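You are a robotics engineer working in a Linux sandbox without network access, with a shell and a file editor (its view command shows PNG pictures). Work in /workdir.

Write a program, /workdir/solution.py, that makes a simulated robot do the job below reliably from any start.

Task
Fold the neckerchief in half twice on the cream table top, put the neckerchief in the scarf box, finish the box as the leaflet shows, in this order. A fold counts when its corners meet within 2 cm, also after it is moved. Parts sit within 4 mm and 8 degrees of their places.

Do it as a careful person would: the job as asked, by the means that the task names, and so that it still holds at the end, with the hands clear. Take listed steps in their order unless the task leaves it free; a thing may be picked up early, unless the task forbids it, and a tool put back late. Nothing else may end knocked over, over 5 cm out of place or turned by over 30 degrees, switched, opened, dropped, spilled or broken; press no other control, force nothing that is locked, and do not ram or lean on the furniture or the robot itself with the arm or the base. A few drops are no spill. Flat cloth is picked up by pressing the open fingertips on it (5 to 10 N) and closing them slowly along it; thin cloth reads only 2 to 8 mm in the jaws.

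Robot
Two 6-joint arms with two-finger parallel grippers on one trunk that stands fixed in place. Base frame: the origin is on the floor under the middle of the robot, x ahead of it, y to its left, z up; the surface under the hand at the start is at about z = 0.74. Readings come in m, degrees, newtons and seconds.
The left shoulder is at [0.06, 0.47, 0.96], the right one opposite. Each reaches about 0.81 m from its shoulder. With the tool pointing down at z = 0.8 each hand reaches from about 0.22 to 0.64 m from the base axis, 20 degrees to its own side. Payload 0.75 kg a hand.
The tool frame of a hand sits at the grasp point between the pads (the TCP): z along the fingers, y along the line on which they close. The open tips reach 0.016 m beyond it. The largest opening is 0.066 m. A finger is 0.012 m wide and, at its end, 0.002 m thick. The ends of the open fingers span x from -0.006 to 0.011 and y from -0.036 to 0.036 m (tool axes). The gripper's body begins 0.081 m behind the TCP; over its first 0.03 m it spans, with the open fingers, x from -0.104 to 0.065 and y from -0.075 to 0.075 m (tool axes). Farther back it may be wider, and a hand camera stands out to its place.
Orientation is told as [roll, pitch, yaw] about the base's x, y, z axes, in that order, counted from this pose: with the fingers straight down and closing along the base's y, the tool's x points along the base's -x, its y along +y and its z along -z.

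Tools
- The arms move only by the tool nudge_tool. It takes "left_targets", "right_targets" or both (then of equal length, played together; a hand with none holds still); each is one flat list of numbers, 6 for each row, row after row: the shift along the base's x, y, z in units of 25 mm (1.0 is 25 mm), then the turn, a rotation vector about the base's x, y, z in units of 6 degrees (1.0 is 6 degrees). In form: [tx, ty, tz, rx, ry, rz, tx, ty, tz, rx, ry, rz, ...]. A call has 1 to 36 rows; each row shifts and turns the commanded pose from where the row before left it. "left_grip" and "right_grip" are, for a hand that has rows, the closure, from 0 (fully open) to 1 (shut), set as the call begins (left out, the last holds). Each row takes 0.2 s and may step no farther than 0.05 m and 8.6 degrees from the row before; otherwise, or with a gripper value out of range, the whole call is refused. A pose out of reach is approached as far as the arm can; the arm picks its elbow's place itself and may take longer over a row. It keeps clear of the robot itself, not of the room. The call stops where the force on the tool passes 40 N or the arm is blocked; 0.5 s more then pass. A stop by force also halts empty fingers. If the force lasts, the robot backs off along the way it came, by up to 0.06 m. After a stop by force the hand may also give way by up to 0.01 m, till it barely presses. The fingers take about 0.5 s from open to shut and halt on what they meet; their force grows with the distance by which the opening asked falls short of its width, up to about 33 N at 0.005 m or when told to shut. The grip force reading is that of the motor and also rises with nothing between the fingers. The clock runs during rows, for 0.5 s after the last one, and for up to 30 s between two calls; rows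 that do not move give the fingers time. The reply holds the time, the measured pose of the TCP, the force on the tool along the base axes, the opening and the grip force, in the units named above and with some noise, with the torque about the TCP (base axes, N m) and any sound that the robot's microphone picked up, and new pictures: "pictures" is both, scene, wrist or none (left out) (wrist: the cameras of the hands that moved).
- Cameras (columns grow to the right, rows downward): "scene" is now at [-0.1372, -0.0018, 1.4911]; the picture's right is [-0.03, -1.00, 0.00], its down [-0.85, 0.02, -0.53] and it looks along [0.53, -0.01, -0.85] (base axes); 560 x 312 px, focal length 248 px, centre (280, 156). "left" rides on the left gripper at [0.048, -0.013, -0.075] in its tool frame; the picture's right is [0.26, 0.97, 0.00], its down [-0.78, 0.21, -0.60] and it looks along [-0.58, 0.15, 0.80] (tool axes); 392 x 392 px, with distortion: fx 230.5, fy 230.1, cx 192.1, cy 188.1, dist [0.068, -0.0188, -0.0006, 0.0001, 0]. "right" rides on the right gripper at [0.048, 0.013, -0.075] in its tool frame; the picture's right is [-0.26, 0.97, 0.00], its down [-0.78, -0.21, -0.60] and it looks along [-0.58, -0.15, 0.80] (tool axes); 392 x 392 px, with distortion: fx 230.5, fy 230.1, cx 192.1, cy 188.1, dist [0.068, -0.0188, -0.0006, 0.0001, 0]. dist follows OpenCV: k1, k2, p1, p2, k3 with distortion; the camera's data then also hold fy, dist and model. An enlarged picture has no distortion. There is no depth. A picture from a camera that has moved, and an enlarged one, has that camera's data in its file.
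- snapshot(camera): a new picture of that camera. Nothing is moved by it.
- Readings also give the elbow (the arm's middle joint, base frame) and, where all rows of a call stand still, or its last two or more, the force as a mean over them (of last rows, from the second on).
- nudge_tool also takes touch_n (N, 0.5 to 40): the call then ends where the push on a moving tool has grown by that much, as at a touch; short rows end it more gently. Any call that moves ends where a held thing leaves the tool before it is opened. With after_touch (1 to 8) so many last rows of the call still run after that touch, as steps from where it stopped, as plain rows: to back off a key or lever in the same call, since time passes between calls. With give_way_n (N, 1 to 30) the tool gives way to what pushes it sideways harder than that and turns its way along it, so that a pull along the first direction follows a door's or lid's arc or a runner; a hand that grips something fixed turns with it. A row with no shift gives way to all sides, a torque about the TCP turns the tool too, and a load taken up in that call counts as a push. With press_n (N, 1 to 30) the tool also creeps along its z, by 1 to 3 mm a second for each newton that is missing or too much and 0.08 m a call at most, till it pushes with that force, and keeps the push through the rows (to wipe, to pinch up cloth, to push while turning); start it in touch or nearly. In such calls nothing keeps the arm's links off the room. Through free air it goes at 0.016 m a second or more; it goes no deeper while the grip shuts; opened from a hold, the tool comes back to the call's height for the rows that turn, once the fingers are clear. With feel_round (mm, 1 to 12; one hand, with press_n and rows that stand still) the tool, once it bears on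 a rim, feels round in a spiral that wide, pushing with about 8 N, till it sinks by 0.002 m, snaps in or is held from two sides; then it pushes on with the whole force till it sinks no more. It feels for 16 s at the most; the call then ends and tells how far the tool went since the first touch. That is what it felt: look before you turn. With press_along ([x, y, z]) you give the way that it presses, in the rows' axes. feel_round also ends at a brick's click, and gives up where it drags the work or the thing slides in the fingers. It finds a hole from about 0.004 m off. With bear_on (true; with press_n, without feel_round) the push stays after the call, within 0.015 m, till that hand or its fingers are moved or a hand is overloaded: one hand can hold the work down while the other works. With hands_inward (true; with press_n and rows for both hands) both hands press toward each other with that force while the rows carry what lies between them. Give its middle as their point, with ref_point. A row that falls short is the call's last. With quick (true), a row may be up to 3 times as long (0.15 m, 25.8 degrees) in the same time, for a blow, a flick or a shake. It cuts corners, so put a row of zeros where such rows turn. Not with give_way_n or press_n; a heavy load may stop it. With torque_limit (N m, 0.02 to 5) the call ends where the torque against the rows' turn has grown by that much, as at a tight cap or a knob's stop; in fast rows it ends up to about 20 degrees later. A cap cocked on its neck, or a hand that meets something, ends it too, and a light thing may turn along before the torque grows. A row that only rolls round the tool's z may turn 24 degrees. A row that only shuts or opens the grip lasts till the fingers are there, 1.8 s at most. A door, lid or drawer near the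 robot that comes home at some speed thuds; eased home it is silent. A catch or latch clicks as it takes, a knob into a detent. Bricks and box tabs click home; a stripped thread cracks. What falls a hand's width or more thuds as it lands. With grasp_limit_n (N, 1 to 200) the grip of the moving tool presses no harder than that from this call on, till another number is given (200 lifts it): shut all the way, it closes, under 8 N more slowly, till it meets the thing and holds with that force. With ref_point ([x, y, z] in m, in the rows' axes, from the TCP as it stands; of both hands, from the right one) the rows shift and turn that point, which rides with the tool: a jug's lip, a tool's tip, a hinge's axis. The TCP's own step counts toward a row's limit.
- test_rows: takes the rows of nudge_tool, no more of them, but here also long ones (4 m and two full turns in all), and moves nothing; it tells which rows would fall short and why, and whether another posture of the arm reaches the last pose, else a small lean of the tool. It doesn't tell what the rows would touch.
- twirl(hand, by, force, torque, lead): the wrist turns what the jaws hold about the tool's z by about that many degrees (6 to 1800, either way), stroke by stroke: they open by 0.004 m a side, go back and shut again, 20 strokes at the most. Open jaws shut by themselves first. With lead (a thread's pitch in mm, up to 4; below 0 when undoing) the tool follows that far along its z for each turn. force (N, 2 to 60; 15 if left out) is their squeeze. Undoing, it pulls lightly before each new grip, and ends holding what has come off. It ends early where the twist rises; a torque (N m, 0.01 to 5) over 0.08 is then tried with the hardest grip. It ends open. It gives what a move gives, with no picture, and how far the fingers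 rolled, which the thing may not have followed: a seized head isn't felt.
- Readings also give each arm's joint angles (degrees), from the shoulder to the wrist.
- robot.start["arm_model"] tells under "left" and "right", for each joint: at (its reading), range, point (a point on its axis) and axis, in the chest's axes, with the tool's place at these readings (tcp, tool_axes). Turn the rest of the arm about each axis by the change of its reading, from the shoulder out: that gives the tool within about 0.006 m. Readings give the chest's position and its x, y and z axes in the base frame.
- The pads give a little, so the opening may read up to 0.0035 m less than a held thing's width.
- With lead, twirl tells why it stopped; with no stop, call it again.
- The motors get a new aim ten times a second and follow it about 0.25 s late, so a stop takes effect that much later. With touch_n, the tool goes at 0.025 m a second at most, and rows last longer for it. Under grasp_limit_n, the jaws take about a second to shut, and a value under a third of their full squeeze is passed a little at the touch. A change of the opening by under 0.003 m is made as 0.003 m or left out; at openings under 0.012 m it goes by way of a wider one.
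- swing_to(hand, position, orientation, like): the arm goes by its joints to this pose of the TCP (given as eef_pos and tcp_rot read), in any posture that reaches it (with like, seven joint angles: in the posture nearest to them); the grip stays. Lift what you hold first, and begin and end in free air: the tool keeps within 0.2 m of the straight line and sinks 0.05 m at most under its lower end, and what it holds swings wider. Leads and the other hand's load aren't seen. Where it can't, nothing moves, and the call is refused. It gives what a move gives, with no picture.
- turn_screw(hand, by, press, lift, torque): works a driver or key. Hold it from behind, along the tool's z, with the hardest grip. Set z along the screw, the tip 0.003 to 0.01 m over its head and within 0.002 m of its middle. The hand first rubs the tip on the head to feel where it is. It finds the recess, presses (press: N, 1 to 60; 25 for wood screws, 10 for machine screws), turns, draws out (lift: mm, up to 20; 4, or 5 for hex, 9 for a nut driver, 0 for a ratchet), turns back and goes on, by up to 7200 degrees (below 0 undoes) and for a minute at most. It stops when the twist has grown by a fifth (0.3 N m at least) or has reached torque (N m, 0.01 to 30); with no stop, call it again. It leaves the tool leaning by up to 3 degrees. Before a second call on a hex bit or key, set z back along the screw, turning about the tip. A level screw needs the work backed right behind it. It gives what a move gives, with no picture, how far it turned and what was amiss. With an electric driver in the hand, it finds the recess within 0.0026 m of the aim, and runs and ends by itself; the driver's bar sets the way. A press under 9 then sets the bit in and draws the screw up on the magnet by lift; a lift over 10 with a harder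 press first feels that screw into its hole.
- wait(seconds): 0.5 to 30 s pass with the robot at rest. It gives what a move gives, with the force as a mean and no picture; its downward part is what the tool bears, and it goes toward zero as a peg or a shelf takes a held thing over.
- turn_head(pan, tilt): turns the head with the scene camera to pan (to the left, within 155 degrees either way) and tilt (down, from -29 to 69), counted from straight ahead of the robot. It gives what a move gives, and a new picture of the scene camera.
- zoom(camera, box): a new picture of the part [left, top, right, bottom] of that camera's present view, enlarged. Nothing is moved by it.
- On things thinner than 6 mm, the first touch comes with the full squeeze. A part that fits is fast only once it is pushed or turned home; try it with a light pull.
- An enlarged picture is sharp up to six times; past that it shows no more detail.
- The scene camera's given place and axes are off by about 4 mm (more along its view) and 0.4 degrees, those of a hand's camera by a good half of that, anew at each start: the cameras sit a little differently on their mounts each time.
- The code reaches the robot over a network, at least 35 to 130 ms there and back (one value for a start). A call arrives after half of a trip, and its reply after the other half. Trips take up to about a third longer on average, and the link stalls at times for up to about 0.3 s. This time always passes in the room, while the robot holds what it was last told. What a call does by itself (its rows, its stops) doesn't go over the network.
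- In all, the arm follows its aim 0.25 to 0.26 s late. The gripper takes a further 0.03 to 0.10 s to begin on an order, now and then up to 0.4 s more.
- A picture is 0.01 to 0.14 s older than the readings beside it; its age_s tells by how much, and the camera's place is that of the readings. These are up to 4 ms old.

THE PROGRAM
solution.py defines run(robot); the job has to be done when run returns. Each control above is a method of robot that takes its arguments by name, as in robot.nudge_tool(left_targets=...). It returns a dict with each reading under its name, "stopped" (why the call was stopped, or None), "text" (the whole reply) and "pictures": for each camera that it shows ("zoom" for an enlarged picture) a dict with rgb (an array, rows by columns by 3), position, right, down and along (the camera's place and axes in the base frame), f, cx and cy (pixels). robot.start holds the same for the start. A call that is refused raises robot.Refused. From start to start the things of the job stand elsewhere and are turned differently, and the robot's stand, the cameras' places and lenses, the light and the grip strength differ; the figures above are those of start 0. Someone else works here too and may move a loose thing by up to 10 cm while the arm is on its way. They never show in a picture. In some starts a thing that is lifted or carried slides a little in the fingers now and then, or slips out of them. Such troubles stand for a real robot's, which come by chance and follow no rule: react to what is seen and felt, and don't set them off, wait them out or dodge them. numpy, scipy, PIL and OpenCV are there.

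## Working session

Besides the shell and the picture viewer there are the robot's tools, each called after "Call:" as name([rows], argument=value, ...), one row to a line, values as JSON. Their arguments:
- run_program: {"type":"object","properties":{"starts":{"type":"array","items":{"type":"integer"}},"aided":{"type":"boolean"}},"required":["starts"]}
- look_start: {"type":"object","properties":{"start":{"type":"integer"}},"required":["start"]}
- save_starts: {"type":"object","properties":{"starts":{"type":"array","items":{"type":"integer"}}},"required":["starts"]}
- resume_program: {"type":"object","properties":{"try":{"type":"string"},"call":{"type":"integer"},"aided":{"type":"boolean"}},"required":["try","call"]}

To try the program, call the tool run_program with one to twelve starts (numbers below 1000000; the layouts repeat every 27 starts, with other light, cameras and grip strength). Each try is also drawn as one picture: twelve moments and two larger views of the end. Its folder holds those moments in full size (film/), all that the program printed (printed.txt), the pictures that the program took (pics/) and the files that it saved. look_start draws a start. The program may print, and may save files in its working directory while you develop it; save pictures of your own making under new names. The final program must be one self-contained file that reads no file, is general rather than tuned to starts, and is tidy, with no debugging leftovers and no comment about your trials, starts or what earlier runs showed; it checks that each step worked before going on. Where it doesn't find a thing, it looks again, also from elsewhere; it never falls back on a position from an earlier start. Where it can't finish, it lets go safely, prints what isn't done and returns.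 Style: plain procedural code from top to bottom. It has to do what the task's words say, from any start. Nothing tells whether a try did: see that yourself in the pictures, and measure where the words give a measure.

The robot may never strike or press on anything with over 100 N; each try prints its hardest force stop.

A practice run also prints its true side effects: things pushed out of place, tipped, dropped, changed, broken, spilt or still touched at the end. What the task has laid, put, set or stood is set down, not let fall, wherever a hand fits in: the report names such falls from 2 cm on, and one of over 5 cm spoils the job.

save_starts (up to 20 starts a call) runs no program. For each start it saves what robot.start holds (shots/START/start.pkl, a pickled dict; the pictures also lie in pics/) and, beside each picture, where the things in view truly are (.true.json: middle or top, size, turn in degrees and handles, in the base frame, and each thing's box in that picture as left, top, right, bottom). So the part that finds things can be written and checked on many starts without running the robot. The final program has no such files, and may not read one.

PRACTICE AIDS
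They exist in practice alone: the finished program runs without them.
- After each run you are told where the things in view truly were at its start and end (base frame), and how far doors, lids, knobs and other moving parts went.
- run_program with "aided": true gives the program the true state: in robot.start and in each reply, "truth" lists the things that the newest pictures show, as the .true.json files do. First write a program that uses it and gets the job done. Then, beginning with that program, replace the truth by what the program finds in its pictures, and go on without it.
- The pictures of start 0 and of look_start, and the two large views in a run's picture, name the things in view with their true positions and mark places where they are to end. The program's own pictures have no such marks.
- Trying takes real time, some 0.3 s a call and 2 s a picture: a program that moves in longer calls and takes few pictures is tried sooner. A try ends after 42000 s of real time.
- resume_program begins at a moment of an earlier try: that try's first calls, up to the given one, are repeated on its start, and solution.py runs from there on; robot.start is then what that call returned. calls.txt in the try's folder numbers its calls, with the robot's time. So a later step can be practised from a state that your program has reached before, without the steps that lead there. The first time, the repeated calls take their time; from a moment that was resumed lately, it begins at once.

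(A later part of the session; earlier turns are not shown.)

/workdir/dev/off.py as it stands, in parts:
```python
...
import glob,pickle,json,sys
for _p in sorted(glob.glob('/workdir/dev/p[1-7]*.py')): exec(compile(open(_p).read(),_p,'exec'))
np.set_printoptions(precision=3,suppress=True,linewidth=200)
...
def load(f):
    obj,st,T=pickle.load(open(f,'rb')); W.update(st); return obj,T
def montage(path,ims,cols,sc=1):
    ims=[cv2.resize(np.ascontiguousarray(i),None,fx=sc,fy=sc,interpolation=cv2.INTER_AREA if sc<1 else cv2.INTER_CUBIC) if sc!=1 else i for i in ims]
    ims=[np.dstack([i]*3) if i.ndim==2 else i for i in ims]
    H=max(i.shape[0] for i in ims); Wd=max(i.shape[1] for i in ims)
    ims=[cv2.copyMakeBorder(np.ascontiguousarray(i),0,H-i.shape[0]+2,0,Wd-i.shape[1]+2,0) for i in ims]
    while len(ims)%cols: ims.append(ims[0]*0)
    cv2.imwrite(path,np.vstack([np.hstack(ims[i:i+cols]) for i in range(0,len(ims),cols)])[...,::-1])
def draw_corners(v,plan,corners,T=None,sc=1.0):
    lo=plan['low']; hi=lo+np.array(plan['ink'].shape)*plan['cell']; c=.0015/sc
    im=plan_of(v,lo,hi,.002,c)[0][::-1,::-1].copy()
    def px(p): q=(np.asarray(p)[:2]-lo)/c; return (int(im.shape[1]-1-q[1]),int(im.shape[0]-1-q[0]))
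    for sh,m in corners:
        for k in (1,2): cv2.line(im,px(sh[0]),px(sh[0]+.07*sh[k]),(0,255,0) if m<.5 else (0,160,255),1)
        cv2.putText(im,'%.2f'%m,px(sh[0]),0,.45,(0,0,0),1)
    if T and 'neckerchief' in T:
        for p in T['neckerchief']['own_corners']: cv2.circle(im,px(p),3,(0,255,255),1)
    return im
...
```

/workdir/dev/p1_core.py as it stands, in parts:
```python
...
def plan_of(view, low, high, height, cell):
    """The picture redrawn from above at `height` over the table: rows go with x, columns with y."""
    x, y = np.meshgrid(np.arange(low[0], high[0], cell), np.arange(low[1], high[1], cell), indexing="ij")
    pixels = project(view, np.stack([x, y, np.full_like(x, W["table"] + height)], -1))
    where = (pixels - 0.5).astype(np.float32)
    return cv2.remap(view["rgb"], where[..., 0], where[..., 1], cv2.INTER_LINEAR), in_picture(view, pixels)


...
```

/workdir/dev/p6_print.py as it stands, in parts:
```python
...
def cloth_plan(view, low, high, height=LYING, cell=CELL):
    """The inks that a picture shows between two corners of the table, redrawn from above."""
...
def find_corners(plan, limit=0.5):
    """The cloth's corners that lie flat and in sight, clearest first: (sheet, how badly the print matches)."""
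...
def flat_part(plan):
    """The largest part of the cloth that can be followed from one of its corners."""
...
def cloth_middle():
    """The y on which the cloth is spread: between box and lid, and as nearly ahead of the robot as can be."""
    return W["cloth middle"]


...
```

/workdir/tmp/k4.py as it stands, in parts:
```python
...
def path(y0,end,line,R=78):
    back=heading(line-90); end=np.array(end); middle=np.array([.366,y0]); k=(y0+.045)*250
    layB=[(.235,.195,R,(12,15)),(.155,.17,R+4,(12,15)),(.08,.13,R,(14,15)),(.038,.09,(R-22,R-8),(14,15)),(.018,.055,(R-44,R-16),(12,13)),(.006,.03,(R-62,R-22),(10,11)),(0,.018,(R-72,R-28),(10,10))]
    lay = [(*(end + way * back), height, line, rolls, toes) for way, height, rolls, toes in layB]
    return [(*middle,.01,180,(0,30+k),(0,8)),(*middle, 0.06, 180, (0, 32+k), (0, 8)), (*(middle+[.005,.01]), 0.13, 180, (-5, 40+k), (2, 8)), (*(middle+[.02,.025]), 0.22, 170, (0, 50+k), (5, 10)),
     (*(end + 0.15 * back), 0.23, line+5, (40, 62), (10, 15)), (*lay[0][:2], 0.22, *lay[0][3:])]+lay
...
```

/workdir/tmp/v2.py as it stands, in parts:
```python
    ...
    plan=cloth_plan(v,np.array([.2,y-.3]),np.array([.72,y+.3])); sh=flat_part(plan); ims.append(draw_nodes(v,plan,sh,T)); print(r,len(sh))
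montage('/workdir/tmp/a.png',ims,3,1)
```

Call:
run_program(starts=[0,1,2,5,6,9,11,12,16,21,23,24], aided=true)

```text
start 0: the program ran to its end; ended at 1052 s after 690 calls; force stops 0; side effects: none; picture: runs/095_start0/film.png
truly, at the start (base frame, m): neckerchief middle [0.467, 0.0, 0.759], its own corners [[0.483, 0.082, 0.741], [0.401, -0.006, 0.741], [0.448, -0.144, 0.741], [0.556, -0.004, 0.741]], 22% lying open; scarf box top [0.359, -0.385, 0.744], turned -90.0 degrees; scarf box lid middle [0.422, 0.461, 0.766], turned -96.0 degrees; scent bottle middle [0.715, 0.154, 0.756], turned -11.0 degrees; cedar block middle [0.626, 0.424, 0.755], turned 90.0 degrees; ring case middle [0.594, 0.254, 0.755], turned 81.0 degrees; guest soap middle [0.575, -0.12, 0.754], turned 78.0 degrees; lip balm middle [0.613, -0.399, 0.754], turned -33.0 degrees; scarf box middle [0.39, -0.385, 0.76], turned -90.0 degrees
truly, at the end (base frame, m): cream table top top [0.56, 0.0, 0.74], turned -90.0 degrees; scarf box top [0.365, -0.383, 0.744], turned -90.0 degrees; scarf box lid middle [0.397, -0.383, 0.786], turned -90.0 degrees; scarf box middle [0.396, -0.384, 0.76], turned -90.0 degrees

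start 1: the program ran to its end; ended at 1456 s after 832 calls; force stops 1, the hardest at 40 N; side effects: none; picture: runs/095_start1/film.png
truly, at the start (base frame, m): neckerchief middle [0.411, -0.02, 0.761], its own corners [[0.378, 0.086, 0.741], [0.364, -0.036, 0.741], [0.48, -0.151, 0.741], [0.441, 0.03, 0.741]], 25% lying open; cream table top top [0.56, 0.0, 0.74], turned -90.0 degrees; scarf box top [0.359, -0.385, 0.744], turned -90.0 degrees; scarf box lid middle [0.38, 0.41, 0.766], turned -95.0 degrees; scent bottle middle [0.721, 0.333, 0.756], turned -116.0 degrees; cedar block middle [0.661, 0.289, 0.755], turned 177.0 degrees; ring case middle [0.594, 0.123, 0.755], turned 52.0 degrees; guest soap middle [0.64, -0.383, 0.754], turned 91.0 degrees; lip balm middle [0.58, -0.354, 0.754], turned -31.0 degrees
truly, at the end (base frame, m): neckerchief middle [0.552, 0.05, 0.75], its own corners [[0.625, -0.189, 0.741], [0.594, 0.156, 0.745], [0.386, 0.141, 0.751], [0.526, 0.129, 0.765]], 29% lying open; cream table top top [0.56, 0.0, 0.74], turned -90.0 degrees; scarf box top [0.366, -0.384, 0.744], turned -91.0 degrees; scarf box lid middle [0.398, -0.384, 0.786], turned -91.0 degrees; scent bottle middle [0.52, -0.295, 0.76], turned -91.0 degrees; cedar block middle [0.521, -0.342, 0.759], turned 89.0 degrees; ring case middle [0.52, -0.387, 0.759], turned -1.0 degrees; scarf box middle [0.397, -0.385, 0.76], turned -91.0 degrees

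start 2: the program ran to its end; ended at 1786 s after 1128 calls; force stops 0; side effects: none; picture: runs/095_start2/film.png
truly, at the start (base frame, m): neckerchief middle [0.406, 0.063, 0.76], its own corners [[0.422, 0.143, 0.741], [0.341, 0.051, 0.741], [0.328, -0.071, 0.741], [0.514, 0.111, 0.742]], 23% lying open; cream table top top [0.56, 0.1, 0.74], turned -90.0 degrees; scarf box top [0.36, -0.285, 0.744], turned -90.0 degrees; scarf box lid middle [0.41, 0.489, 0.766], turned -90.0 degrees; scent bottle middle [0.627, 0.624, 0.756], turned 124.0 degrees; cedar block middle [0.454, 0.237, 0.755], turned 76.0 degrees; ring case middle [0.271, 0.223, 0.755], turned 82.0 degrees; guest soap middle [0.608, -0.227, 0.754], turned -61.0 degrees; lip balm middle [0.628, 0.02, 0.754], turned 34.0 degrees; scarf box middle [0.39, -0.285, 0.76], turned -90.0 degrees
truly, at the end (base frame, m): neckerchief middle [0.551, 0.08, 0.747], its own corners [[0.342, 0.204, 0.741], [0.485, -0.108, 0.751], [0.576, -0.056, 0.741], [0.65, 0.199, 0.741]], 53% lying open; cream table top top [0.56, 0.1, 0.74], turned -90.0 degrees; scarf box top [0.356, -0.295, 0.744], turned -89.0 degrees; scarf box lid middle [0.387, -0.294, 0.786], turned -89.0 degrees; scent bottle middle [0.37, -0.15, 0.75], turned 91.0 degrees

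start 5: the program ran to its end; ended at 1476 s after 844 calls; force stops 0; side effects: none; picture: runs/095_start5/film.png
truly, at the start (base frame, m): neckerchief middle [0.438, -0.102, 0.76], its own corners [[0.411, -0.018, 0.741], [0.373, -0.146, 0.741], [0.442, -0.26, 0.741], [0.513, -0.087, 0.741]], 26% lying open; cream table top top [0.56, -0.05, 0.74], turned -90.0 degrees; scarf box top [0.359, -0.435, 0.744], turned -90.0 degrees; scarf box lid middle [0.39, 0.309, 0.766], turned -169.0 degrees; scent bottle middle [0.645, 0.379, 0.756], turned -21.0 degrees; cedar block middle [0.585, 0.284, 0.755], turned -15.0 degrees; ring case middle [0.597, 0.055, 0.755], turned 47.0 degrees; guest soap middle [0.585, -0.314, 0.754], turned -162.0 degrees; lip balm middle [0.631, -0.141, 0.754], turned -35.0 degrees; scarf box middle [0.39, -0.435, 0.76], turned -90.0 degrees
truly, at the end (base frame, m): neckerchief middle [0.492, -0.196, 0.757], its own corners [[0.455, -0.202, 0.755], [0.363, -0.124, 0.748], [0.409, -0.186, 0.742], [0.552, -0.281, 0.751]], 20% lying open; cream table top top [0.56, -0.05, 0.74], turned -90.0 degrees; scarf box top [0.353, -0.434, 0.744], turned -91.0 degrees; scarf box lid middle [0.385, -0.436, 0.786], turned 89.0 degrees; scent bottle middle [0.508, -0.346, 0.76], turned -91.0 degrees; cedar block middle [0.507, -0.394, 0.759], turned -92.0 degrees; scarf box middle [0.384, -0.435, 0.76], turned -91.0 degrees

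start 6: the program ran to its end; ended at 986 s after 700 calls; force stops 0; side effects: none; picture: runs/095_start6/film.png
truly, at the start (base frame, m): neckerchief middle [0.38, -0.123, 0.76], its own corners [[0.414, -0.033, 0.741], [0.317, -0.112, 0.741], [0.322, -0.271, 0.741], [0.467, -0.089, 0.741]], 22% lying open; cream table top top [0.56, -0.1, 0.74], turned -90.0 degrees; scarf box top [0.359, -0.485, 0.744], turned -90.0 degrees; scarf box lid middle [0.367, 0.352, 0.766], turned -171.0 degrees; scent bottle middle [0.558, 0.107, 0.756], turned -157.0 degrees; cedar block middle [0.614, -0.121, 0.755], turned -166.0 degrees; ring case middle [0.555, 0.393, 0.755], turned 146.0 degrees; guest soap middle [0.604, -0.235, 0.754], turned 100.0 degrees; lip balm middle [0.582, -0.404, 0.754], turned 137.0 degrees; scarf box middle [0.39, -0.485, 0.76], turned -90.0 degrees; leaflet middle [0.778, -0.477, 0.873], turned -95.0 degrees
truly, at the end (base frame, m): neckerchief middle [0.344, -0.476, 0.747], its own corners [[0.452, -0.552, 0.747], [0.45, -0.553, 0.749], [0.449, -0.545, 0.745], [0.455, -0.547, 0.747]], 26% lying open; cream table top top [0.56, -0.1, 0.74], turned -90.0 degrees; scarf box top [0.352, -0.485, 0.744], turned -89.0 degrees; scarf box lid middle [0.382, -0.484, 0.786], turned 91.0 degrees; scarf box middle [0.382, -0.484, 0.76], turned -89.0 degrees

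start 9: the program ran to its end; ended at 1756 s after 1042 calls; force stops 0; side effects: none; picture: runs/095_start9/film.png
truly, at the start (base frame, m): neckerchief middle [0.41, -0.052, 0.761], its own corners [[0.377, 0.064, 0.744], [0.362, -0.053, 0.741], [0.407, -0.228, 0.741], [0.482, 0.009, 0.741]], 21% lying open; cream table top top [0.56, 0.0, 0.74], turned -90.0 degrees; scarf box top [0.359, -0.385, 0.744], turned -90.0 degrees; scarf box lid middle [0.426, 0.376, 0.766], turned -91.0 degrees; scent bottle middle [0.396, 0.182, 0.756], turned -121.0 degrees; cedar block middle [0.531, 0.143, 0.755], turned 158.0 degrees; ring case middle [0.719, 0.305, 0.755], turned -101.0 degrees; guest soap middle [0.624, -0.306, 0.754], turned -35.0 degrees; lip balm middle [0.663, -0.075, 0.754], turned 88.0 degrees; scarf box middle [0.39, -0.385, 0.76], turned -90.0 degrees
truly, at the end (base frame, m): neckerchief middle [0.51, -0.012, 0.747], its own corners [[0.698, 0.104, 0.741], [0.626, -0.131, 0.741], [0.336, -0.072, 0.741], [0.345, 0.129, 0.741]], 60% lying open; cream table top top [0.56, 0.0, 0.74], turned -90.0 degrees; scarf box top [0.367, -0.386, 0.744], turned -90.0 degrees; scarf box lid middle [0.398, -0.385, 0.788], turned -90.0 degrees; scent bottle middle [0.419, -0.195, 0.75], turned -42.0 degrees; cedar block middle [0.518, -0.343, 0.763], turned 90.0 degrees; ring case middle [0.521, -0.388, 0.759], turned 90.0 degrees; scarf box middle [0.397, -0.386, 0.76], turned -90.0 degrees

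start 11: the program ran to its end; ended at 2350 s after 1516 calls; force stops 0; side effects: none; picture: runs/095_start11/film.png
truly, at the start (base frame, m): neckerchief middle [0.412, 0.025, 0.759], its own corners [[0.374, 0.126, 0.741], [0.35, 0.002, 0.741], [0.414, -0.166, 0.741], [0.485, 0.098, 0.741]], 26% lying open; cream table top top [0.56, 0.05, 0.74], turned -90.0 degrees; scarf box top [0.359, -0.335, 0.744], turned -90.0 degrees; scarf box lid middle [0.396, 0.453, 0.766], turned -86.0 degrees; scent bottle middle [0.715, 0.382, 0.756], turned 58.0 degrees; cedar block middle [0.429, 0.279, 0.755], turned -78.0 degrees; ring case middle [0.605, 0.258, 0.755], turned 100.0 degrees; guest soap middle [0.628, -0.355, 0.754], turned 44.0 degrees; lip balm middle [0.583, -0.208, 0.754], turned 65.0 degrees; scarf box middle [0.39, -0.335, 0.76], turned -90.0 degrees; leaflet middle [0.786, -0.164, 0.873], turned -92.0 degrees
truly, at the end (base frame, m): neckerchief middle [0.34, -0.009, 0.742], its own corners [[0.436, 0.18, 0.749], [0.428, -0.205, 0.75], [0.419, -0.207, 0.749], [0.425, 0.177, 0.757]], 50% lying open; cream table top top [0.56, 0.05, 0.74], turned -90.0 degrees; scarf box top [0.362, -0.337, 0.744], turned -90.0 degrees; scarf box lid middle [0.394, -0.336, 0.786], turned -90.0 degrees; cedar block middle [0.495, -0.156, 0.755], turned -90.0 degrees; ring case middle [0.458, -0.157, 0.755], turned 91.0 degrees; guest soap middle [0.582, -0.453, 0.758], turned -3.0 degrees

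start 12: the program ran to its end; ended at 1387 s after 886 calls; force stops 0; side effects: none; picture: runs/095_start12/film.png
truly, at the start (base frame, m): neckerchief middle [0.494, -0.068, 0.762], its own corners [[0.47, 0.03, 0.742], [0.432, -0.086, 0.741], [0.422, -0.221, 0.741], [0.537, -0.039, 0.741]], 23% lying open; cream table top top [0.61, -0.05, 0.74], turned -90.0 degrees; scarf box top [0.409, -0.435, 0.744], turned -90.0 degrees; scarf box lid middle [0.461, 0.411, 0.766], turned -162.0 degrees; scent bottle middle [0.549, 0.053, 0.756], turned -162.0 degrees; cedar block middle [0.516, 0.11, 0.755], turned -18.0 degrees; ring case middle [0.425, 0.102, 0.755], turned -90.0 degrees; guest soap middle [0.678, -0.178, 0.754], turned 171.0 degrees; lip balm middle [0.64, -0.537, 0.754], turned -77.0 degrees; scarf box middle [0.44, -0.435, 0.76], turned -90.0 degrees; leaflet middle [0.819, -0.439, 0.873], turned -83.0 degrees
truly, at the end (base frame, m): neckerchief middle [0.454, -0.201, 0.761], its own corners [[0.407, -0.255, 0.741], [0.476, -0.207, 0.74], [0.487, -0.147, 0.743], [0.471, -0.299, 0.754]], 17% lying open; cream table top top [0.61, -0.05, 0.74], turned -90.0 degrees; scarf box top [0.406, -0.438, 0.744], turned -90.0 degrees; scarf box lid middle [0.437, -0.438, 0.786], turned 90.0 degrees; scarf box middle [0.437, -0.438, 0.76], turned -90.0 degrees

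start 16: the program ran to its end; ended at 1367 s after 794 calls; force stops 2, the hardest at 40 N; side effects: none; picture: runs/095_start16/film.png
truly, at the start (base frame, m): neckerchief middle [0.459, -0.146, 0.761], its own corners [[0.467, -0.043, 0.741], [0.398, -0.156, 0.741], [0.441, -0.291, 0.741], [0.523, -0.128, 0.741]], 20% lying open; cream table top top [0.56, -0.1, 0.74], turned -90.0 degrees; scarf box top [0.36, -0.485, 0.744], turned -90.0 degrees; scarf box lid middle [0.391, 0.362, 0.766], turned 165.0 degrees; scent bottle middle [0.708, 0.312, 0.756], turned -151.0 degrees; cedar block middle [0.251, -0.01, 0.755], turned -157.0 degrees; ring case middle [0.58, 0.081, 0.755], turned -26.0 degrees; guest soap middle [0.641, -0.211, 0.754], turned -127.0 degrees; lip balm middle [0.614, -0.41, 0.754], turned 102.0 degrees; scarf box middle [0.39, -0.485, 0.76], turned -90.0 degrees
truly, at the end (base frame, m): neckerchief middle [0.5, -0.063, 0.745], its own corners [[0.583, -0.214, 0.748], [0.379, -0.211, 0.741], [0.305, 0.112, 0.746], [0.603, 0.126, 0.741]], 69% lying open; cream table top top [0.56, -0.1, 0.74], turned -90.0 degrees; scarf box top [0.359, -0.486, 0.744], turned -90.0 degrees; scarf box lid middle [0.389, -0.486, 0.786], turned 90.0 degrees; scarf box middle [0.39, -0.486, 0.76], turned -90.0 degrees

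start 21: the program ran to its end; ended at 1445 s after 883 calls; force stops 0; side effects: none; picture: runs/095_start21/film.png
truly, at the start (base frame, m): neckerchief middle [0.412, -0.065, 0.755], its own corners [[0.407, 0.045, 0.741], [0.358, -0.07, 0.741], [0.384, -0.244, 0.741], [0.459, -0.046, 0.741]], 25% lying open; cream table top top [0.51, -0.05, 0.74], turned -90.0 degrees; scarf box top [0.435, -0.434, 0.744], turned -92.0 degrees; scarf box lid middle [0.468, 0.404, 0.766], turned -121.0 degrees; scent bottle middle [0.482, 0.057, 0.756], turned 108.0 degrees; cedar block middle [0.583, 0.143, 0.755], turned 22.0 degrees; ring case middle [0.27, 0.011, 0.755], turned 49.0 degrees; guest soap middle [0.584, -0.133, 0.754], turned 171.0 degrees; lip balm middle [0.52, -0.274, 0.754], turned -65.0 degrees; scarf box middle [0.466, -0.435, 0.76], turned -92.0 degrees
truly, at the end (base frame, m): neckerchief middle [0.541, -0.229, 0.754], its own corners [[0.557, -0.163, 0.741], [0.358, -0.187, 0.741], [0.647, -0.339, 0.742], [0.592, -0.183, 0.769]], 31% lying open; cream table top top [0.51, -0.05, 0.74], turned -90.0 degrees; scarf box top [0.438, -0.436, 0.744], turned -91.0 degrees; scarf box lid middle [0.469, -0.436, 0.786], turned -92.0 degrees; scarf box middle [0.468, -0.437, 0.76], turned -91.0 degrees

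start 23: the program ran to its end; ended at 1380 s after 815 calls; force stops 0; side effects: none; picture: runs/095_start23/film.png
truly, at the start (base frame, m): neckerchief middle [0.448, 0.005, 0.761], its own corners [[0.415, 0.095, 0.741], [0.4, -0.027, 0.741], [0.452, -0.168, 0.741], [0.499, 0.066, 0.741]], 25% lying open; cream table top top [0.56, 0.0, 0.74], turned -90.0 degrees; scarf box top [0.359, -0.385, 0.744], turned -90.0 degrees; scarf box lid middle [0.374, 0.407, 0.766], turned -178.0 degrees; scent bottle middle [0.714, 0.423, 0.756], turned -139.0 degrees; cedar block middle [0.694, 0.229, 0.755], turned 60.0 degrees; ring case middle [0.613, 0.449, 0.755], turned -30.0 degrees; guest soap middle [0.597, -0.422, 0.754], turned 74.0 degrees; lip balm middle [0.581, -0.237, 0.754], turned -49.0 degrees; scarf box middle [0.39, -0.385, 0.76], turned -90.0 degrees
truly, at the end (base frame, m): neckerchief middle [0.488, -0.132, 0.751], its own corners [[0.592, -0.11, 0.76], [0.47, -0.238, 0.767], [0.337, -0.081, 0.741], [0.502, -0.066, 0.751]], 29% lying open; cream table top top [0.56, 0.0, 0.74], turned -90.0 degrees; scarf box top [0.358, -0.391, 0.744], turned -90.0 degrees; scarf box lid middle [0.39, -0.391, 0.786], turned 90.0 degrees; scent bottle middle [0.512, -0.301, 0.76], turned -91.0 degrees; cedar block middle [0.511, -0.348, 0.759], turned 0.0 degrees; scarf box middle [0.388, -0.391, 0.76], turned -90.0 degrees

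start 24: the program ran to its end; ended at 1566 s after 960 calls; force stops 0; side effects: none; picture: runs/095_start24/film.png
truly, at the start (base frame, m): neckerchief middle [0.431, -0.135, 0.758], its own corners [[0.406, -0.04, 0.748], [0.369, -0.142, 0.741], [0.37, -0.273, 0.742], [0.508, -0.111, 0.741]], 26% lying open; cream table top top [0.56, -0.1, 0.74], turned -90.0 degrees; scarf box top [0.359, -0.485, 0.744], turned -90.0 degrees; scarf box lid middle [0.385, 0.332, 0.766], turned 7.0 degrees; scent bottle middle [0.604, 0.046, 0.756], turned 168.0 degrees; cedar block middle [0.648, 0.385, 0.755], turned 169.0 degrees; ring case middle [0.57, 0.305, 0.755], turned 140.0 degrees; guest soap middle [0.612, -0.116, 0.754], turned 117.0 degrees; lip balm middle [0.641, -0.387, 0.754], turned 112.0 degrees; scarf box middle [0.39, -0.485, 0.76], turned -90.0 degrees; folded shorts middle [0.339, 1.011, 0.78], turned -90.0 degrees; folded shorts middle [0.34, 1.018, 0.764], turned -89.0 degrees; folded shorts middle [0.347, 1.018, 0.748], turned -91.0 degrees
truly, at the end (base frame, m): neckerchief middle [0.516, -0.126, 0.748], its own corners [[0.391, 0.01, 0.75], [0.598, 0.034, 0.741], [0.642, -0.244, 0.754], [0.434, -0.224, 0.746]], 48% lying open; cream table top top [0.56, -0.1, 0.74], turned -90.0 degrees; scarf box top [0.362, -0.484, 0.744], turned -90.0 degrees; scarf box lid middle [0.392, -0.484, 0.789], turned -90.0 degrees; scarf box middle [0.392, -0.484, 0.76], turned -90.0 degrees
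```

```bash
cd /workdir; cat > tmp/sum.py <<'E'
import sys,glob,re
for d in sorted(glob.glob('/workdir/runs/%s_*'%sys.argv[1]),key=lambda d:int(d.split('start')[1])):
    out=[]; st=''
    L=open(d+'/log.txt').read().split('\n')
    for k,l in enumerate(L):
        w=l.split()
        if len(w)<3: continue
        if w[2]=='STATE' and w[3]=='MEET':
            m=re.findall(r'\((\d+),',l); out.append('[%s %s/%s/%s o%s]'%(w[1],m[0],m[1],w[-1],L[k-1].split()[-1][1:]))
        if w[2]=='STEP': out.append(' '.join(w[3:]).replace('first fold','F1').replace('second fold','F2'))
        if w[2]=='BOXED' and w[3]=='MEET': out.append('BOX'+w[-1])
        if w[2] in('TROUBLE','EXC','EXC2'): out.append('<%s %s>'%(w[1],' '.join(w[3:])[:110]))
        if 'left the tool' in l: out.append('LOST'+w[1])
        if w[2]=='DONE' and w[3] in('fold_into_box','close_box'): out.append(w[3][:4]+'@'+w[0])
    print(d.split('_')[-1],' '.join(out))
E
python3 tmp/sum.py 095
```

```text
start0 [#94 113/120/229 o.22] heap [#155 270/302/459 o.7] F1 [#183 17/17/400 o.49] F2 [#202 17/17/400 o.49] F2 [#221 17/17/400 o.49] corners [#245 350/375/541 o.94] F1 [#272 11/13/397 o.5] [#308 2/10/12 o.25] F2 BOX8 fold@564 clos@1051
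start1 [#69 84/101/258 o.25] heap [#136 159/281/382 o.51] heap [#196 146/180/334 o.39] heap [#257 274/283/486 o.76] F1 [#284 13/15/394 o.51] heap [#343 198/275/463 o.66] heap [#416 41/241/276 o.43] heap <#474 fold_into_box Trouble('the neckerchief is not folded and in the box') fold_into_box<stage> <#687 pack_gift Trouble('the ring case cannot be reached') move_gift<pack_gift<stage> clos@1454
start2 [#110 97/123/260 o.23] heap [#138 44/102/189 o.18] LOST#192 heap [#216 95/145/247 o.22] heap [#249 36/72/124 o.2] heap [#308 204/282/380 o.55] heap [#335 17/80/128 o.22] heap [#394 317/345/531 o.86] F1 [#421 27/40/413 o.51] corners [#449 23/31/357 o.47] heap <#513 fold_into_box Trouble('the neckerchief is not folded and in the box') fold_into_box<stage> LOST#529 <#745 pack_gift Trouble('the scent bottle is not in its pocket') pack_gift<stage> LOST#884 <#964 pack_gift Trouble('the guest soap is not in its pocket') pack_gift<stage> clos@1784
start5 [#94 123/133/244 o.26] <#145 the left arm cannot carry the cloth to [0.64 0.01 0.04] leaning_poses<haul<haul_both<lay_away<spread_from_heap> [#155 46/150/322 o.23] heap [#214 199/226/402 o.51] heap [#287 112/138/355 o.32] heap [#348 103/237/391 o.57] heap [#422 63/216/311 o.4] <#478 the left arm cannot carry the cloth to [0.64 0.01 0.04] leaning_poses<haul<haul_both<lay_away<spread_from_heap> <#486 fold_into_box Trouble('the neckerchief is not folded and in the box') fold_into_box<stage> LOST#633 <#731 pack_gift Trouble('the guest soap cannot be reached') move_gift<pack_gift<stage> clos@1474
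start6 [#141 77/125/255 o.22] heap [#203 290/302/505 o.75] F1 [#232 40/59/425 o.52] corners [#258 355/365/538 o.94] F1 [#287 12/13/397 o.51] [#324 5/6/13 o.25] F2 BOX9 fold@576 <#414 pack_gift Trouble('the scent bottle cannot be reached') move_gift<pack_gift<stage> <#462 pack_gift Trouble('the cedar block cannot be reached') move_gift<pack_gift<stage> <#590 pack_gift Trouble('the guest soap cannot be reached') move_gift<pack_gift<stage> clos@984
start9 [#114 118/119/294 o.21] heap [#175 242/332/467 o.72] heap [#234 272/311/482 o.74] corners [#257 299/321/493 o.77] corners [#281 242/262/464 o.82] F1 [#315 15/19/400 o.5] [#358 8/32/57 o.26] F2 [#366 8/32/57 o.27] heap [#399 57/60/176 o.15] heap [#426 23/110/168 o.16] heap [#454 72/93/231 o.19] heap <#520 fold_into_box Trouble('the neckerchief is not folded and in the box') fold_into_box<stage> LOST#535 <#759 pack_gift Trouble('the scent bottle is not in its pocket') pack_gift<stage> <#827 pack_gift Trouble('the cedar block cannot be reached') move_gift<pack_gift<stage> clos@1753
start11 LOST#110 [#118 114/126/295 o.26] heap [#179 236/315/467 o.63] corners [#202 239/273/463 o.81] F1 [#230 16/17/399 o.51] [#276 13/14/28 o.25] F2 [#284 13/14/29 o.27] heap [#310 26/66/144 o.17] heap [#337 16/54/180 o.15] heap [#396 115/235/390 o.49] heap [#462 245/276/465 o.73] corners [#493 225/279/449 o.8] F1 <#525 fold_into_box Trouble('the neckerchief is not folded and in the box') fold_into_box<stage> <#958 pack_gift Trouble('the cedar block is not in its pocket') pack_gift<stage> <#1285 pack_gift Trouble('the ring case is not in its pocket') pack_gift<stage> <#1418 pack_gift Trouble('the guest soap is not in its pocket') pack_gift<stage> clos@2348
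start12 [#127 96/115/256 o.23] heap [#190 230/272/449 o.64] heap [#251 163/198/374 o.51] heap [#312 239/253/472 o.69] LOST#344 heap [#358 62/153/229 o.19] heap [#388 58/101/224 o.18] heap [#411 60/104/228 o.18] heap [#441 38/85/193 o.17] heap [#471 50/80/124 o.14] heap [#494 51/78/128 o.14] heap <#520 fold_into_box Trouble('the neckerchief is not folded and in the box') fold_into_box<stage> <#781 pack_gift Trouble('the guest soap cannot be reached') move_gift<pack_gift<stage> clos@1385
start16 [#116 102/128/249 o.2] heap [#176 154/166/342 o.28] heap [#237 155/175/400 o.58] heap [#296 183/244/385 o.44] heap [#357 167/179/326 o.4] heap [#426 73/111/284 o.21] heap [#447 66/103/255 o.21] heap <#504 fold_into_box Trouble('the neckerchief is not folded and in the box') fold_into_box<stage> clos@1365
start21 [#149 104/105/290 o.25] heap [#217 169/296/432 o.63] heap [#279 116/175/382 o.6] heap [#357 191/208/368 o.43] heap [#433 249/273/449 o.71] F1 [#476 27/43/396 o.53] corners <#499 fold_into_box Trouble('the neckerchief is not folded and in the box') fold_into_box<stage> clos@1443
start23 [#70 89/123/266 o.25] heap [#138 244/278/469 o.75] corners [#163 296/316/500 o.87] F1 [#190 14/20/402 o.51] corners [#214 11/190/375 o.45] heap [#275 79/159/376 o.39] heap [#342 192/296/446 o.65] heap [#401 51/182/286 o.42] heap [#427 76/76/151 o.17] heap <#488 fold_into_box Trouble('the neckerchief is not folded and in the box') fold_into_box<stage> clos@1378
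start24 [#74 109/124/236 o.26] LOST#113 heap [#160 208/223/415 o.51] heap [#231 138/238/389 o.43] heap [#300 64/185/302 o.26] heap [#325 65/184/302 o.26] heap [#386 37/154/313 o.3] heap [#449 79/133/253 o.21] heap <#508 fold_into_box Trouble('the neckerchief is not folded and in the box') fold_into_box<stage> LOST#697 <#797 pack_gift Trouble('the ring case is not in its pocket') pack_gift<stage> clos@1564
```

```bash
cd /workdir && cat > tmp/states.py <<'E'
import sys; sys.path.insert(0,'/workdir/dev')
from off import *
# usage: states.py cols scale run_start:call ...
ims=[]
for a in sys.argv[3:]:
    d,calls=a.split(':'); d=glob.glob('/workdir/runs/'+d.replace('_','_start'))[0]
    F=sorted(glob.glob(d+'/*_state.pkl')+glob.glob(d+'/*_boxed.pkl'),key=lambda f:int(f.split('/')[-1].split('_')[0]))
    F=[f for f in F if 'mark' not in f]
    for c in calls.split(','):
        f=F[int(c[1:])] if c[0]=='i' else [f for f in F if int(f.split('/')[-1].split('_')[0])==int(c)][0]
        v,T=load(f); y=cloth_middle(); plan=cloth_plan(v,np.array([.2,y-.3]),np.array([.72,y+.3]))
        im=draw_corners(v,plan,[],T,float(sys.argv[2])); cv2.putText(im,a.split(':')[0]+' '+f.split('/')[-1][:-10],(3,14),0,.45,(0,0,255),1); ims.append(im)
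montage('/workdir/tmp/a.png',ims,int(sys.argv[1]))
E
python3 tmp/states.py 4 .72 095_0:i1 095_1:i1 095_2:i4 095_5:i2 095_6:i1 095_9:i1 095_11:i1 095_12:i1 095_16:i1 095_21:i1 095_23:i1 095_24:i1 095_1:i2 095_16:i2 095_12:i2 095_21:i2
```

```text
(no output)
```

View /workdir/tmp/a.png

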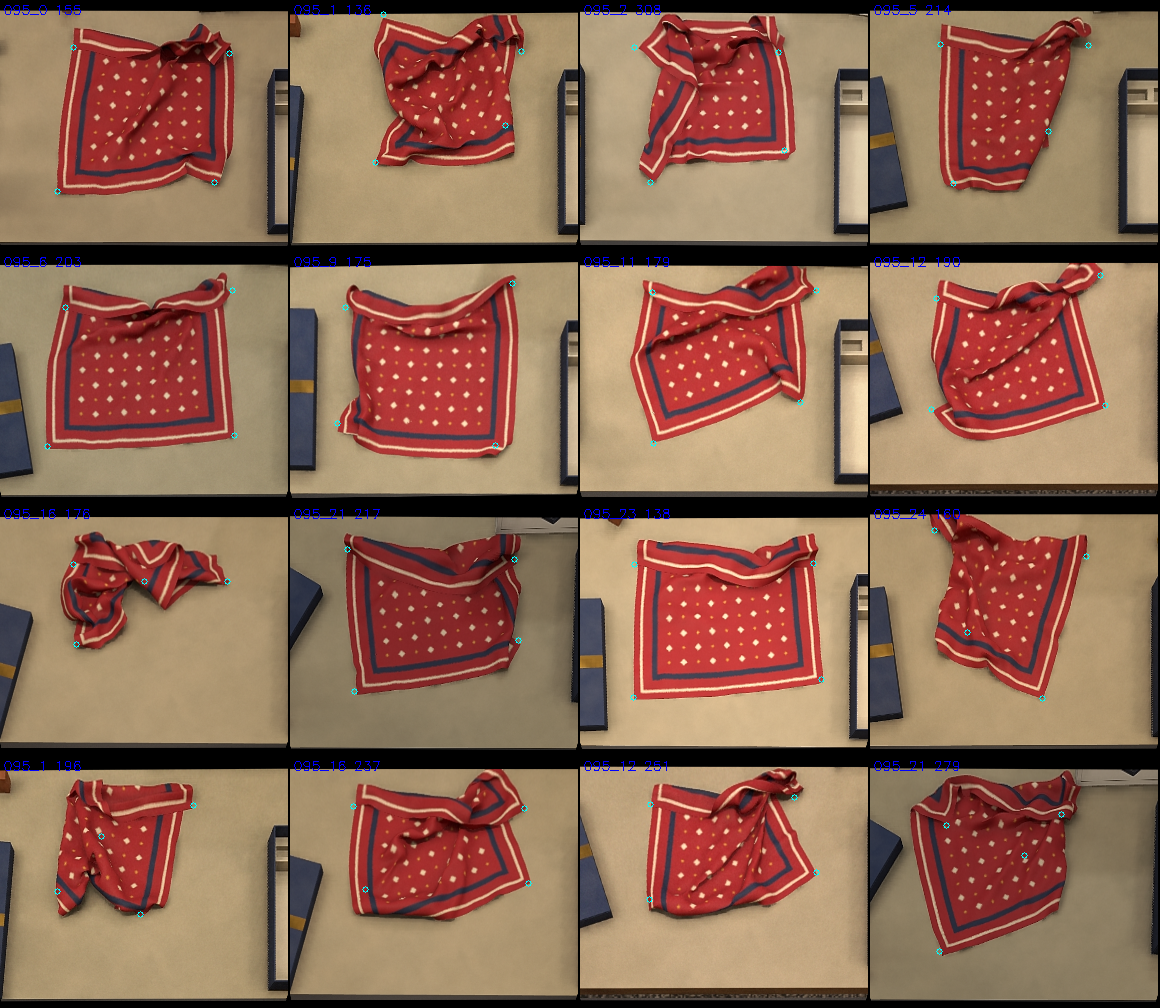

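```bash
cd /workdir && python3 tmp/states.py 4 .72 095_0:183,245,272 095_6:232,258 095_9:234,257,281,315 095_11:202,230 095_23:163,190 095_2:394,421 095_1:284
```

```text
(no output)
```

View /workdir/tmp/a.png

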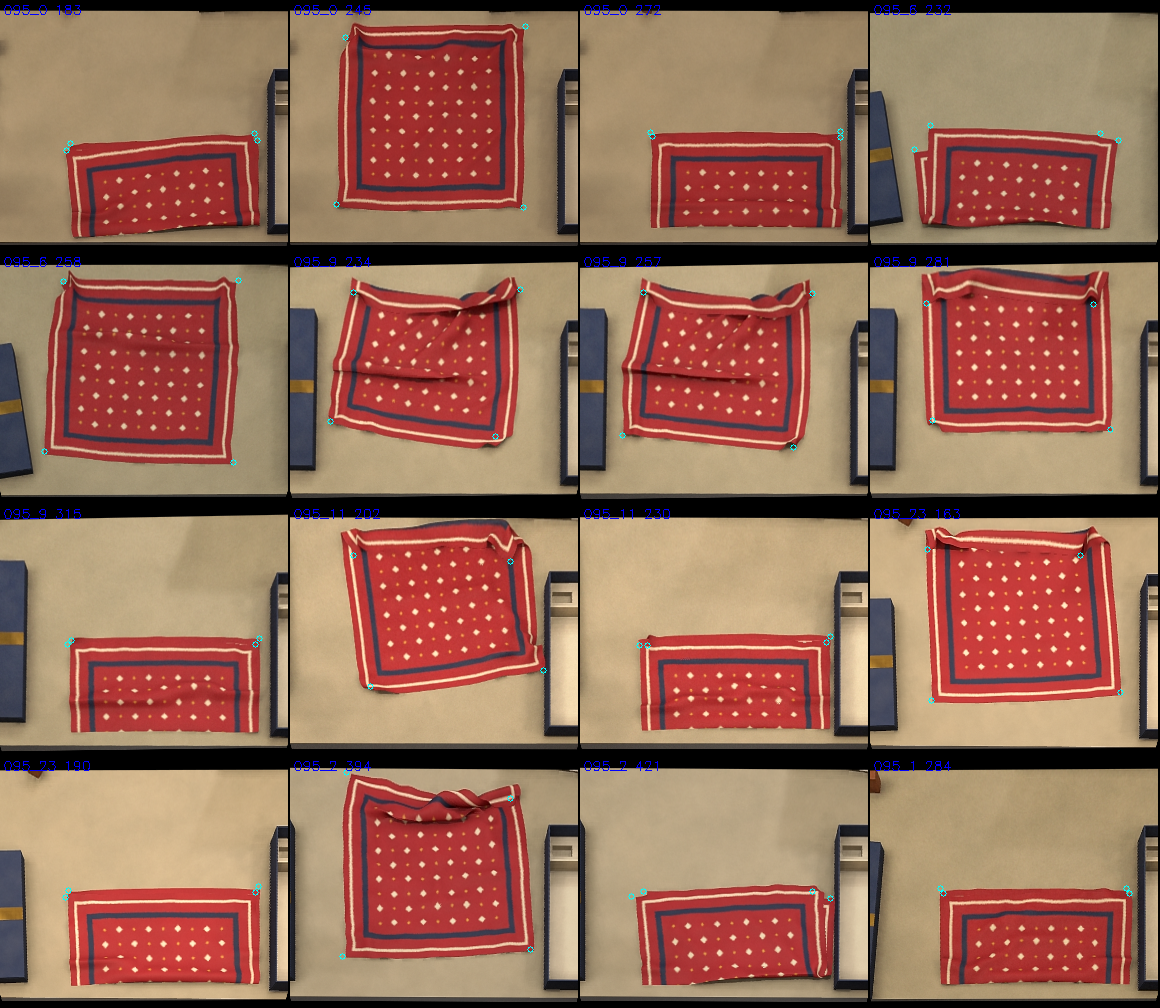

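```bash
cd /workdir && for s in 0 1 2 5 6 9 11 12 16 21 23 24; do echo "== $s"; awk '/STATE/{c++} c>=2&&c<4' runs/095_start$s/log.txt | grep -E "tip |pinched|lay away|!!|stuck" | sed -E 's/array|np.float64|np.int64//g; s/ +/ /g; s/([0-9]\.[0-9]{4})[0-9]+/\1/g' | cut -d' ' -f3- | cut -c1-110 | tr '\n' ';'; echo; done
```

```text
== 0
stuck [0.0068];stuck [0.0068];pinched [('left', 0.0028)];tip right 0 (([0.49 , 0.029]), 9.9999, (30));pinched [('right', 0.0028)];tip left 1 (([ 0.364, -0.014]), -41.1697, (0));pinched [('left', 0.0022)];lay away 0.2540 0.1170 {'left': -86.0218, 'right': 58.3526};
== 1
pinched [('left', 0.0026)];tip right 0 (([0.383, 0.045]), 90.0, (6));stuck [0.006];pinched [('right', 0.0039)];tip left 1 (([ 0.399, -0.047]), -36.6520, (12));pinched [('left', 0.0022)];lay away 0.2238 0.1019 {'left': -80.7045, 'right': 138.9924};
== 2
stuck [0.0123];stuck [0.0113];pinched [('left', 0.0023)];
== 5
stuck [0.0149];stuck [0.0084];pinched [('left', 0.0025)];tip right 0 (([0.407, 0.057]), 20.0000, (18));pinched [('right', 0.0022)];tip left 1 (([ 0.426, -0.057]), -45.4424, (18));pinched [('left', 0.004)];lay away 0.2283 0.1041 {'left': -89.9435, 'right': 77.8105};
== 6
pinched [('left', 0.0035)];tip right 0 (([ 0.424, -0.017]), -19.9999, (0));pinched [('right', 0.0022)];tip left 1 (([ 0.334, -0.035]), -38.8471, (0));pinched [('left', 0.005)];lay away 0.3028 0.1414 {'left': -83.5521, 'right': 33.3891};
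== 9
pinched [('left', 0.0054)];tip right 1 (([ 0.42, -0.01]), 85.9093, (6));pinched [('right', 0.0043)];tip left 0 (([0.439, 0.089]), -19.9999, (0));stuck [0.0122];stuck [0.0122];pinched [('left', 0.0113)];lay away 0.2977 0.1388 {'left': -64.9085, 'right': 134.7980};
== 11
stuck [0.012];stuck [0.012];pinched [('left', 0.0112)];tip right 0 (([0.29 , 0.035]), 10.0, (0));pinched [('right', 0.0024)];tip left 1 (([0.417, 0.053]), -35.4231, (0));pinched [('left', 0.0024)];lay away 0.2932 0.1366 {'left': -80.2533, 'right': 56.6675};
== 12
stuck [0.0075];pinched [('left', 0.005)];tip right 0 (([0.461, 0.01 ]), 9.9999, (18));pinched [('right', 0.0022)];tip left 1 (([0.437, 0.1 ]), -63.1877, (0));pinched [('left', 0.0025)];lay away 0.2993 0.1396 {'left': -108.1731, 'right': 59.6846};
== 16
pinched [('left', 0.003)];tip right 0 (([0.439, 0.029]), 70.0, (12));pinched [('right', 0.0052)];tip left 0 (([0.477, 0.013]), -70.0000, (12));stuck [0.0064];pinched [('left', 0.0022)];lay away 0.2364 0.1082 {'left': -115.0563, 'right': 124.6578};
== 21
pinched [('left', 0.0019)];tip right 0 (([0.298, 0.032]), 90.0, (0));pinched [('right', 0.0023)];tip left 1 (([0.383, 0.03 ]), -54.0272, (0));pinched [('left', 0.0023)];lay away 0.3175 0.1487 {'left': -99.0850, 'right': 140.3671};
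== 23
stuck [0.0136];stuck [0.013];pinched [('left', 0.0125)];tip right 0 (([ 0.349, -0.029]), 80.0, (0));pinched [('right', 0.0024)];tip left 1 (([0.357, 0.049]), -53.1140, (0));pinched [('left', 0.0018)];lay away 0.3343 0.15 {'left': -98.4398, 'right': 128.2847};
== 24
pinched [('left', 0.0023)];tip right 0 (([ 0.387, -0.013]), 60.0, (0));stuck [0.0137];stuck [0.0131];pinched [('right', 0.0128)];!! nudge_tool stopped in row 14 (right hand): the held thing left the tool; the commanded pose is now the meas;tip right 0 (([ 0.554, -0.047]), 80.0, (24));pinched [('right', 0.0023)];tip left 0 (([0.55 , 0.015]), -30.0000, (24));pinched [('left', 0.0025)];lay away 0.2262 0.1031 {'left': -75.4625, 'right': 135.9122};
```

```bash
cd /workdir && f(){ sed -E 's/array|np.float64|np.int64//g; s/ +/ /g; s/([0-9]\.[0-9]{4})[0-9]+/\1/g' | cut -d' ' -f2- | cut -c1-150; }; for s in 0 6 9 11; do echo "== $s"; grep -E " step | length|hangB|laidB|laidA|STEP second" runs/095_start$s/log.txt | grep -v MARK| f; done; python3 - <<'E'
import sys; sys.path.insert(0,'/workdir/dev')
from off import *
for f in ('runs/095_start1/284_state.pkl','runs/095_start23/190_state.pkl','runs/095_start9/315_state.pkl'):
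    v,T=load(f); y=cloth_middle(); plan=cloth_plan(v,np.array([.2,y-.3]),np.array([.68,y+.3]))
    print([(s[0],round(m,2)) for s,m in find_corners(plan,.6)],sorted(flat_part(plan)))
E
```

```text
== 0
#174 laidA [ 0.42 0.151 0.741 0.405 0.159 0.745 0.441 -0.234 0.744 0.427 -0.242 0.744] 0.44
#174 laidA MEET [(16, 3, 2), (17, 1, 0)] max 402
#194 step [ 0.245 -1.5 -0.5 1.127]
#194 STEP second fold
#213 step [ 0.479 -1.5 -1.75 -0.239]
#213 STEP second fold
#263 laidA [ 0.443 0.152 0.741 0.434 0.148 0.746 0.432 -0.246 0.742 0.444 -0.245 0.741] 0.49
#263 laidA MEET [(11, 1, 0), (12, 3, 2)] max 398
#283 step [ 1.567 10.5 3.75 -0.817]
#297 length 0.1706
#300 hangB [0.662 0.072 0.761 0.666 0.077 0.773 0.633 0.052 0.749 0.642 0.055 0.75 ] 0.1
#302 laidB [ 0.565 -0.009 0.741 0.56 -0.014 0.75 0.555 -0.015 0.741 0.564 -0.011 0.741] 0.23
#302 laidB MEET [(2, 3, 0), (10, 2, 1)] max 12
#312 STEP second fold
== 6
#221 laidA [ 0.407 0.154 0.741 0.457 0.121 0.741 0.426 -0.271 0.741 0.442 -0.234 0.741] 0.52
#221 laidA MEET [(40, 3, 2), (60, 1, 0)] max 425
#276 laidA [ 0.441 0.144 0.741 0.428 0.142 0.743 0.432 -0.253 0.741 0.444 -0.25 0.741] 0.5
#276 laidA MEET [(12, 3, 2), (13, 1, 0)] max 397
#298 step [ 5.715 17.5 7.5 -1.215]
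#313 length 0.1824
#316 hangB [0.643 0.038 0.75 0.648 0.045 0.761 0.623 0.038 0.741 0.636 0.043 0.741] 0.09
#318 laidB [ 0.569 -0.042 0.741 0.564 -0.043 0.744 0.564 -0.033 0.741 0.57 -0.032 0.742] 0.24
#318 laidB MEET [(6, 1, 0), (6, 3, 2)] max 13
#328 STEP second fold
== 9
#306 laidA [ 0.427 0.158 0.742 0.426 -0.234 0.752 0.439 -0.242 0.741 0.434 0.149 0.752] 0.49
#306 laidA MEET [(15, 3, 0), (19, 2, 1)] max 400
#326 step [ 1.433 9.5 4. -0.433]
#347 length 0.1719
#350 hangB [0.639 0.036 0.783 0.593 0.032 0.753 0.604 0.028 0.749 0.635 0.047 0.782] 0.08
#352 laidB [ 0.552 -0.042 0.754 0.509 -0.008 0.741 0.565 -0.014 0.746 0.545 -0.038 0.753] 0.24
#352 laidB MEET [(8, 3, 0), (32, 2, 0)] max 57
#358 STEP second fold
== 11
#221 laidA [ 0.424 0.195 0.756 0.424 0.178 0.754 0.444 -0.203 0.741 0.431 -0.195 0.743] 0.49
#221 laidA MEET [(15, 3, 2), (17, 1, 0)] max 399
#241 step [ 2.569 11.5 3. -2.569]
#251 step [ 4.504 13. 6.75 -0.754]
#265 length 0.1748
#268 hangB [0.642 0.133 0.778 0.623 0.128 0.78 0.621 0.096 0.749 0.586 0.078 0.75 ] 0.08
#270 laidB [0.538 0.016 0.762 0.527 0.014 0.756 0.549 0.022 0.742 0.536 0.02 0.741] 0.23
#270 laidB MEET [(13, 1, 0), (13, 3, 2)] max 27
#276 STEP second fold
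#518 laidA [ 0.436 0.183 0.749 0.427 -0.205 0.75 0.418 -0.208 0.749 0.422 0.18 0.76 ] 0.47
#518 laidA MEET [(10, 2, 1), (18, 3, 0)] max 391
[(array([0.43 , 0.147]), 0.03), (array([ 0.437, -0.249]), 0.04)] [(0, 0), (0, 1), (0, 5), (0, 6), (1, 0), (1, 1), (1, 2), (1, 3), (1, 4), (1, 5), (1, 6), (2, 0), (2, 1), (2, 2), (2, 3), (2, 4), (2, 5), (2, 6)]
[(array([ 0.435, -0.237]), 0.02), (array([0.43, 0.16]), 0.03)] [(0, 0), (0, 1), (0, 2), (1, 0), (1, 1), (1, 2), (2, 0), (2, 1), (2, 2), (3, 0), (3, 1), (3, 2), (4, 0), (4, 1), (4, 2), (5, 0), (5, 1), (5, 2), (6, 0), (6, 1), (6, 2)]
[(array([0.433, 0.155]), 0.04), (array([ 0.428, -0.237]), 0.06)] [(0, 0), (0, 1), (0, 2), (0, 3), (0, 4), (0, 5), (0, 6), (1, 0), (1, 1), (1, 2), (1, 3), (1, 4), (1, 5), (1, 6), (2, 0), (2, 1), (2, 2), (2, 3), (2, 4), (2, 5), (2, 6)]
```

```bash
cd /workdir && cat > tmp/corn.py <<'E'
import sys; sys.path.insert(0,'/workdir/dev')
from off import *
ims=[]
for a in sys.argv[1:]:
    d,calls=a.split(':'); d=glob.glob('/workdir/runs/'+d.replace('_','_start'))[0]
    for c in calls.split(','):
        v,T=load('%s/%03d_state.pkl'%(d,int(c))); C=np.array(T['neckerchief']['own_corners'])
        for k,p in enumerate(C):
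            im=plan_of(v,p[:2]-.06,p[:2]+.06,.004,.0008)[0][::-1,::-1][:150,:150].copy(); cv2.putText(im,'%s %s c%d z%d'%(a.split(':')[0][4:],c,k,(p[2]-.74)*1000),(2,10),0,.35,(255,255,255),1); ims.append(im)
montage('/workdir/tmp/a.png',ims,8)
E
python3 tmp/corn.py 095_9:175,234,257,281,315,358 095_11:179,202,230,276
```

```text
(no output)
```

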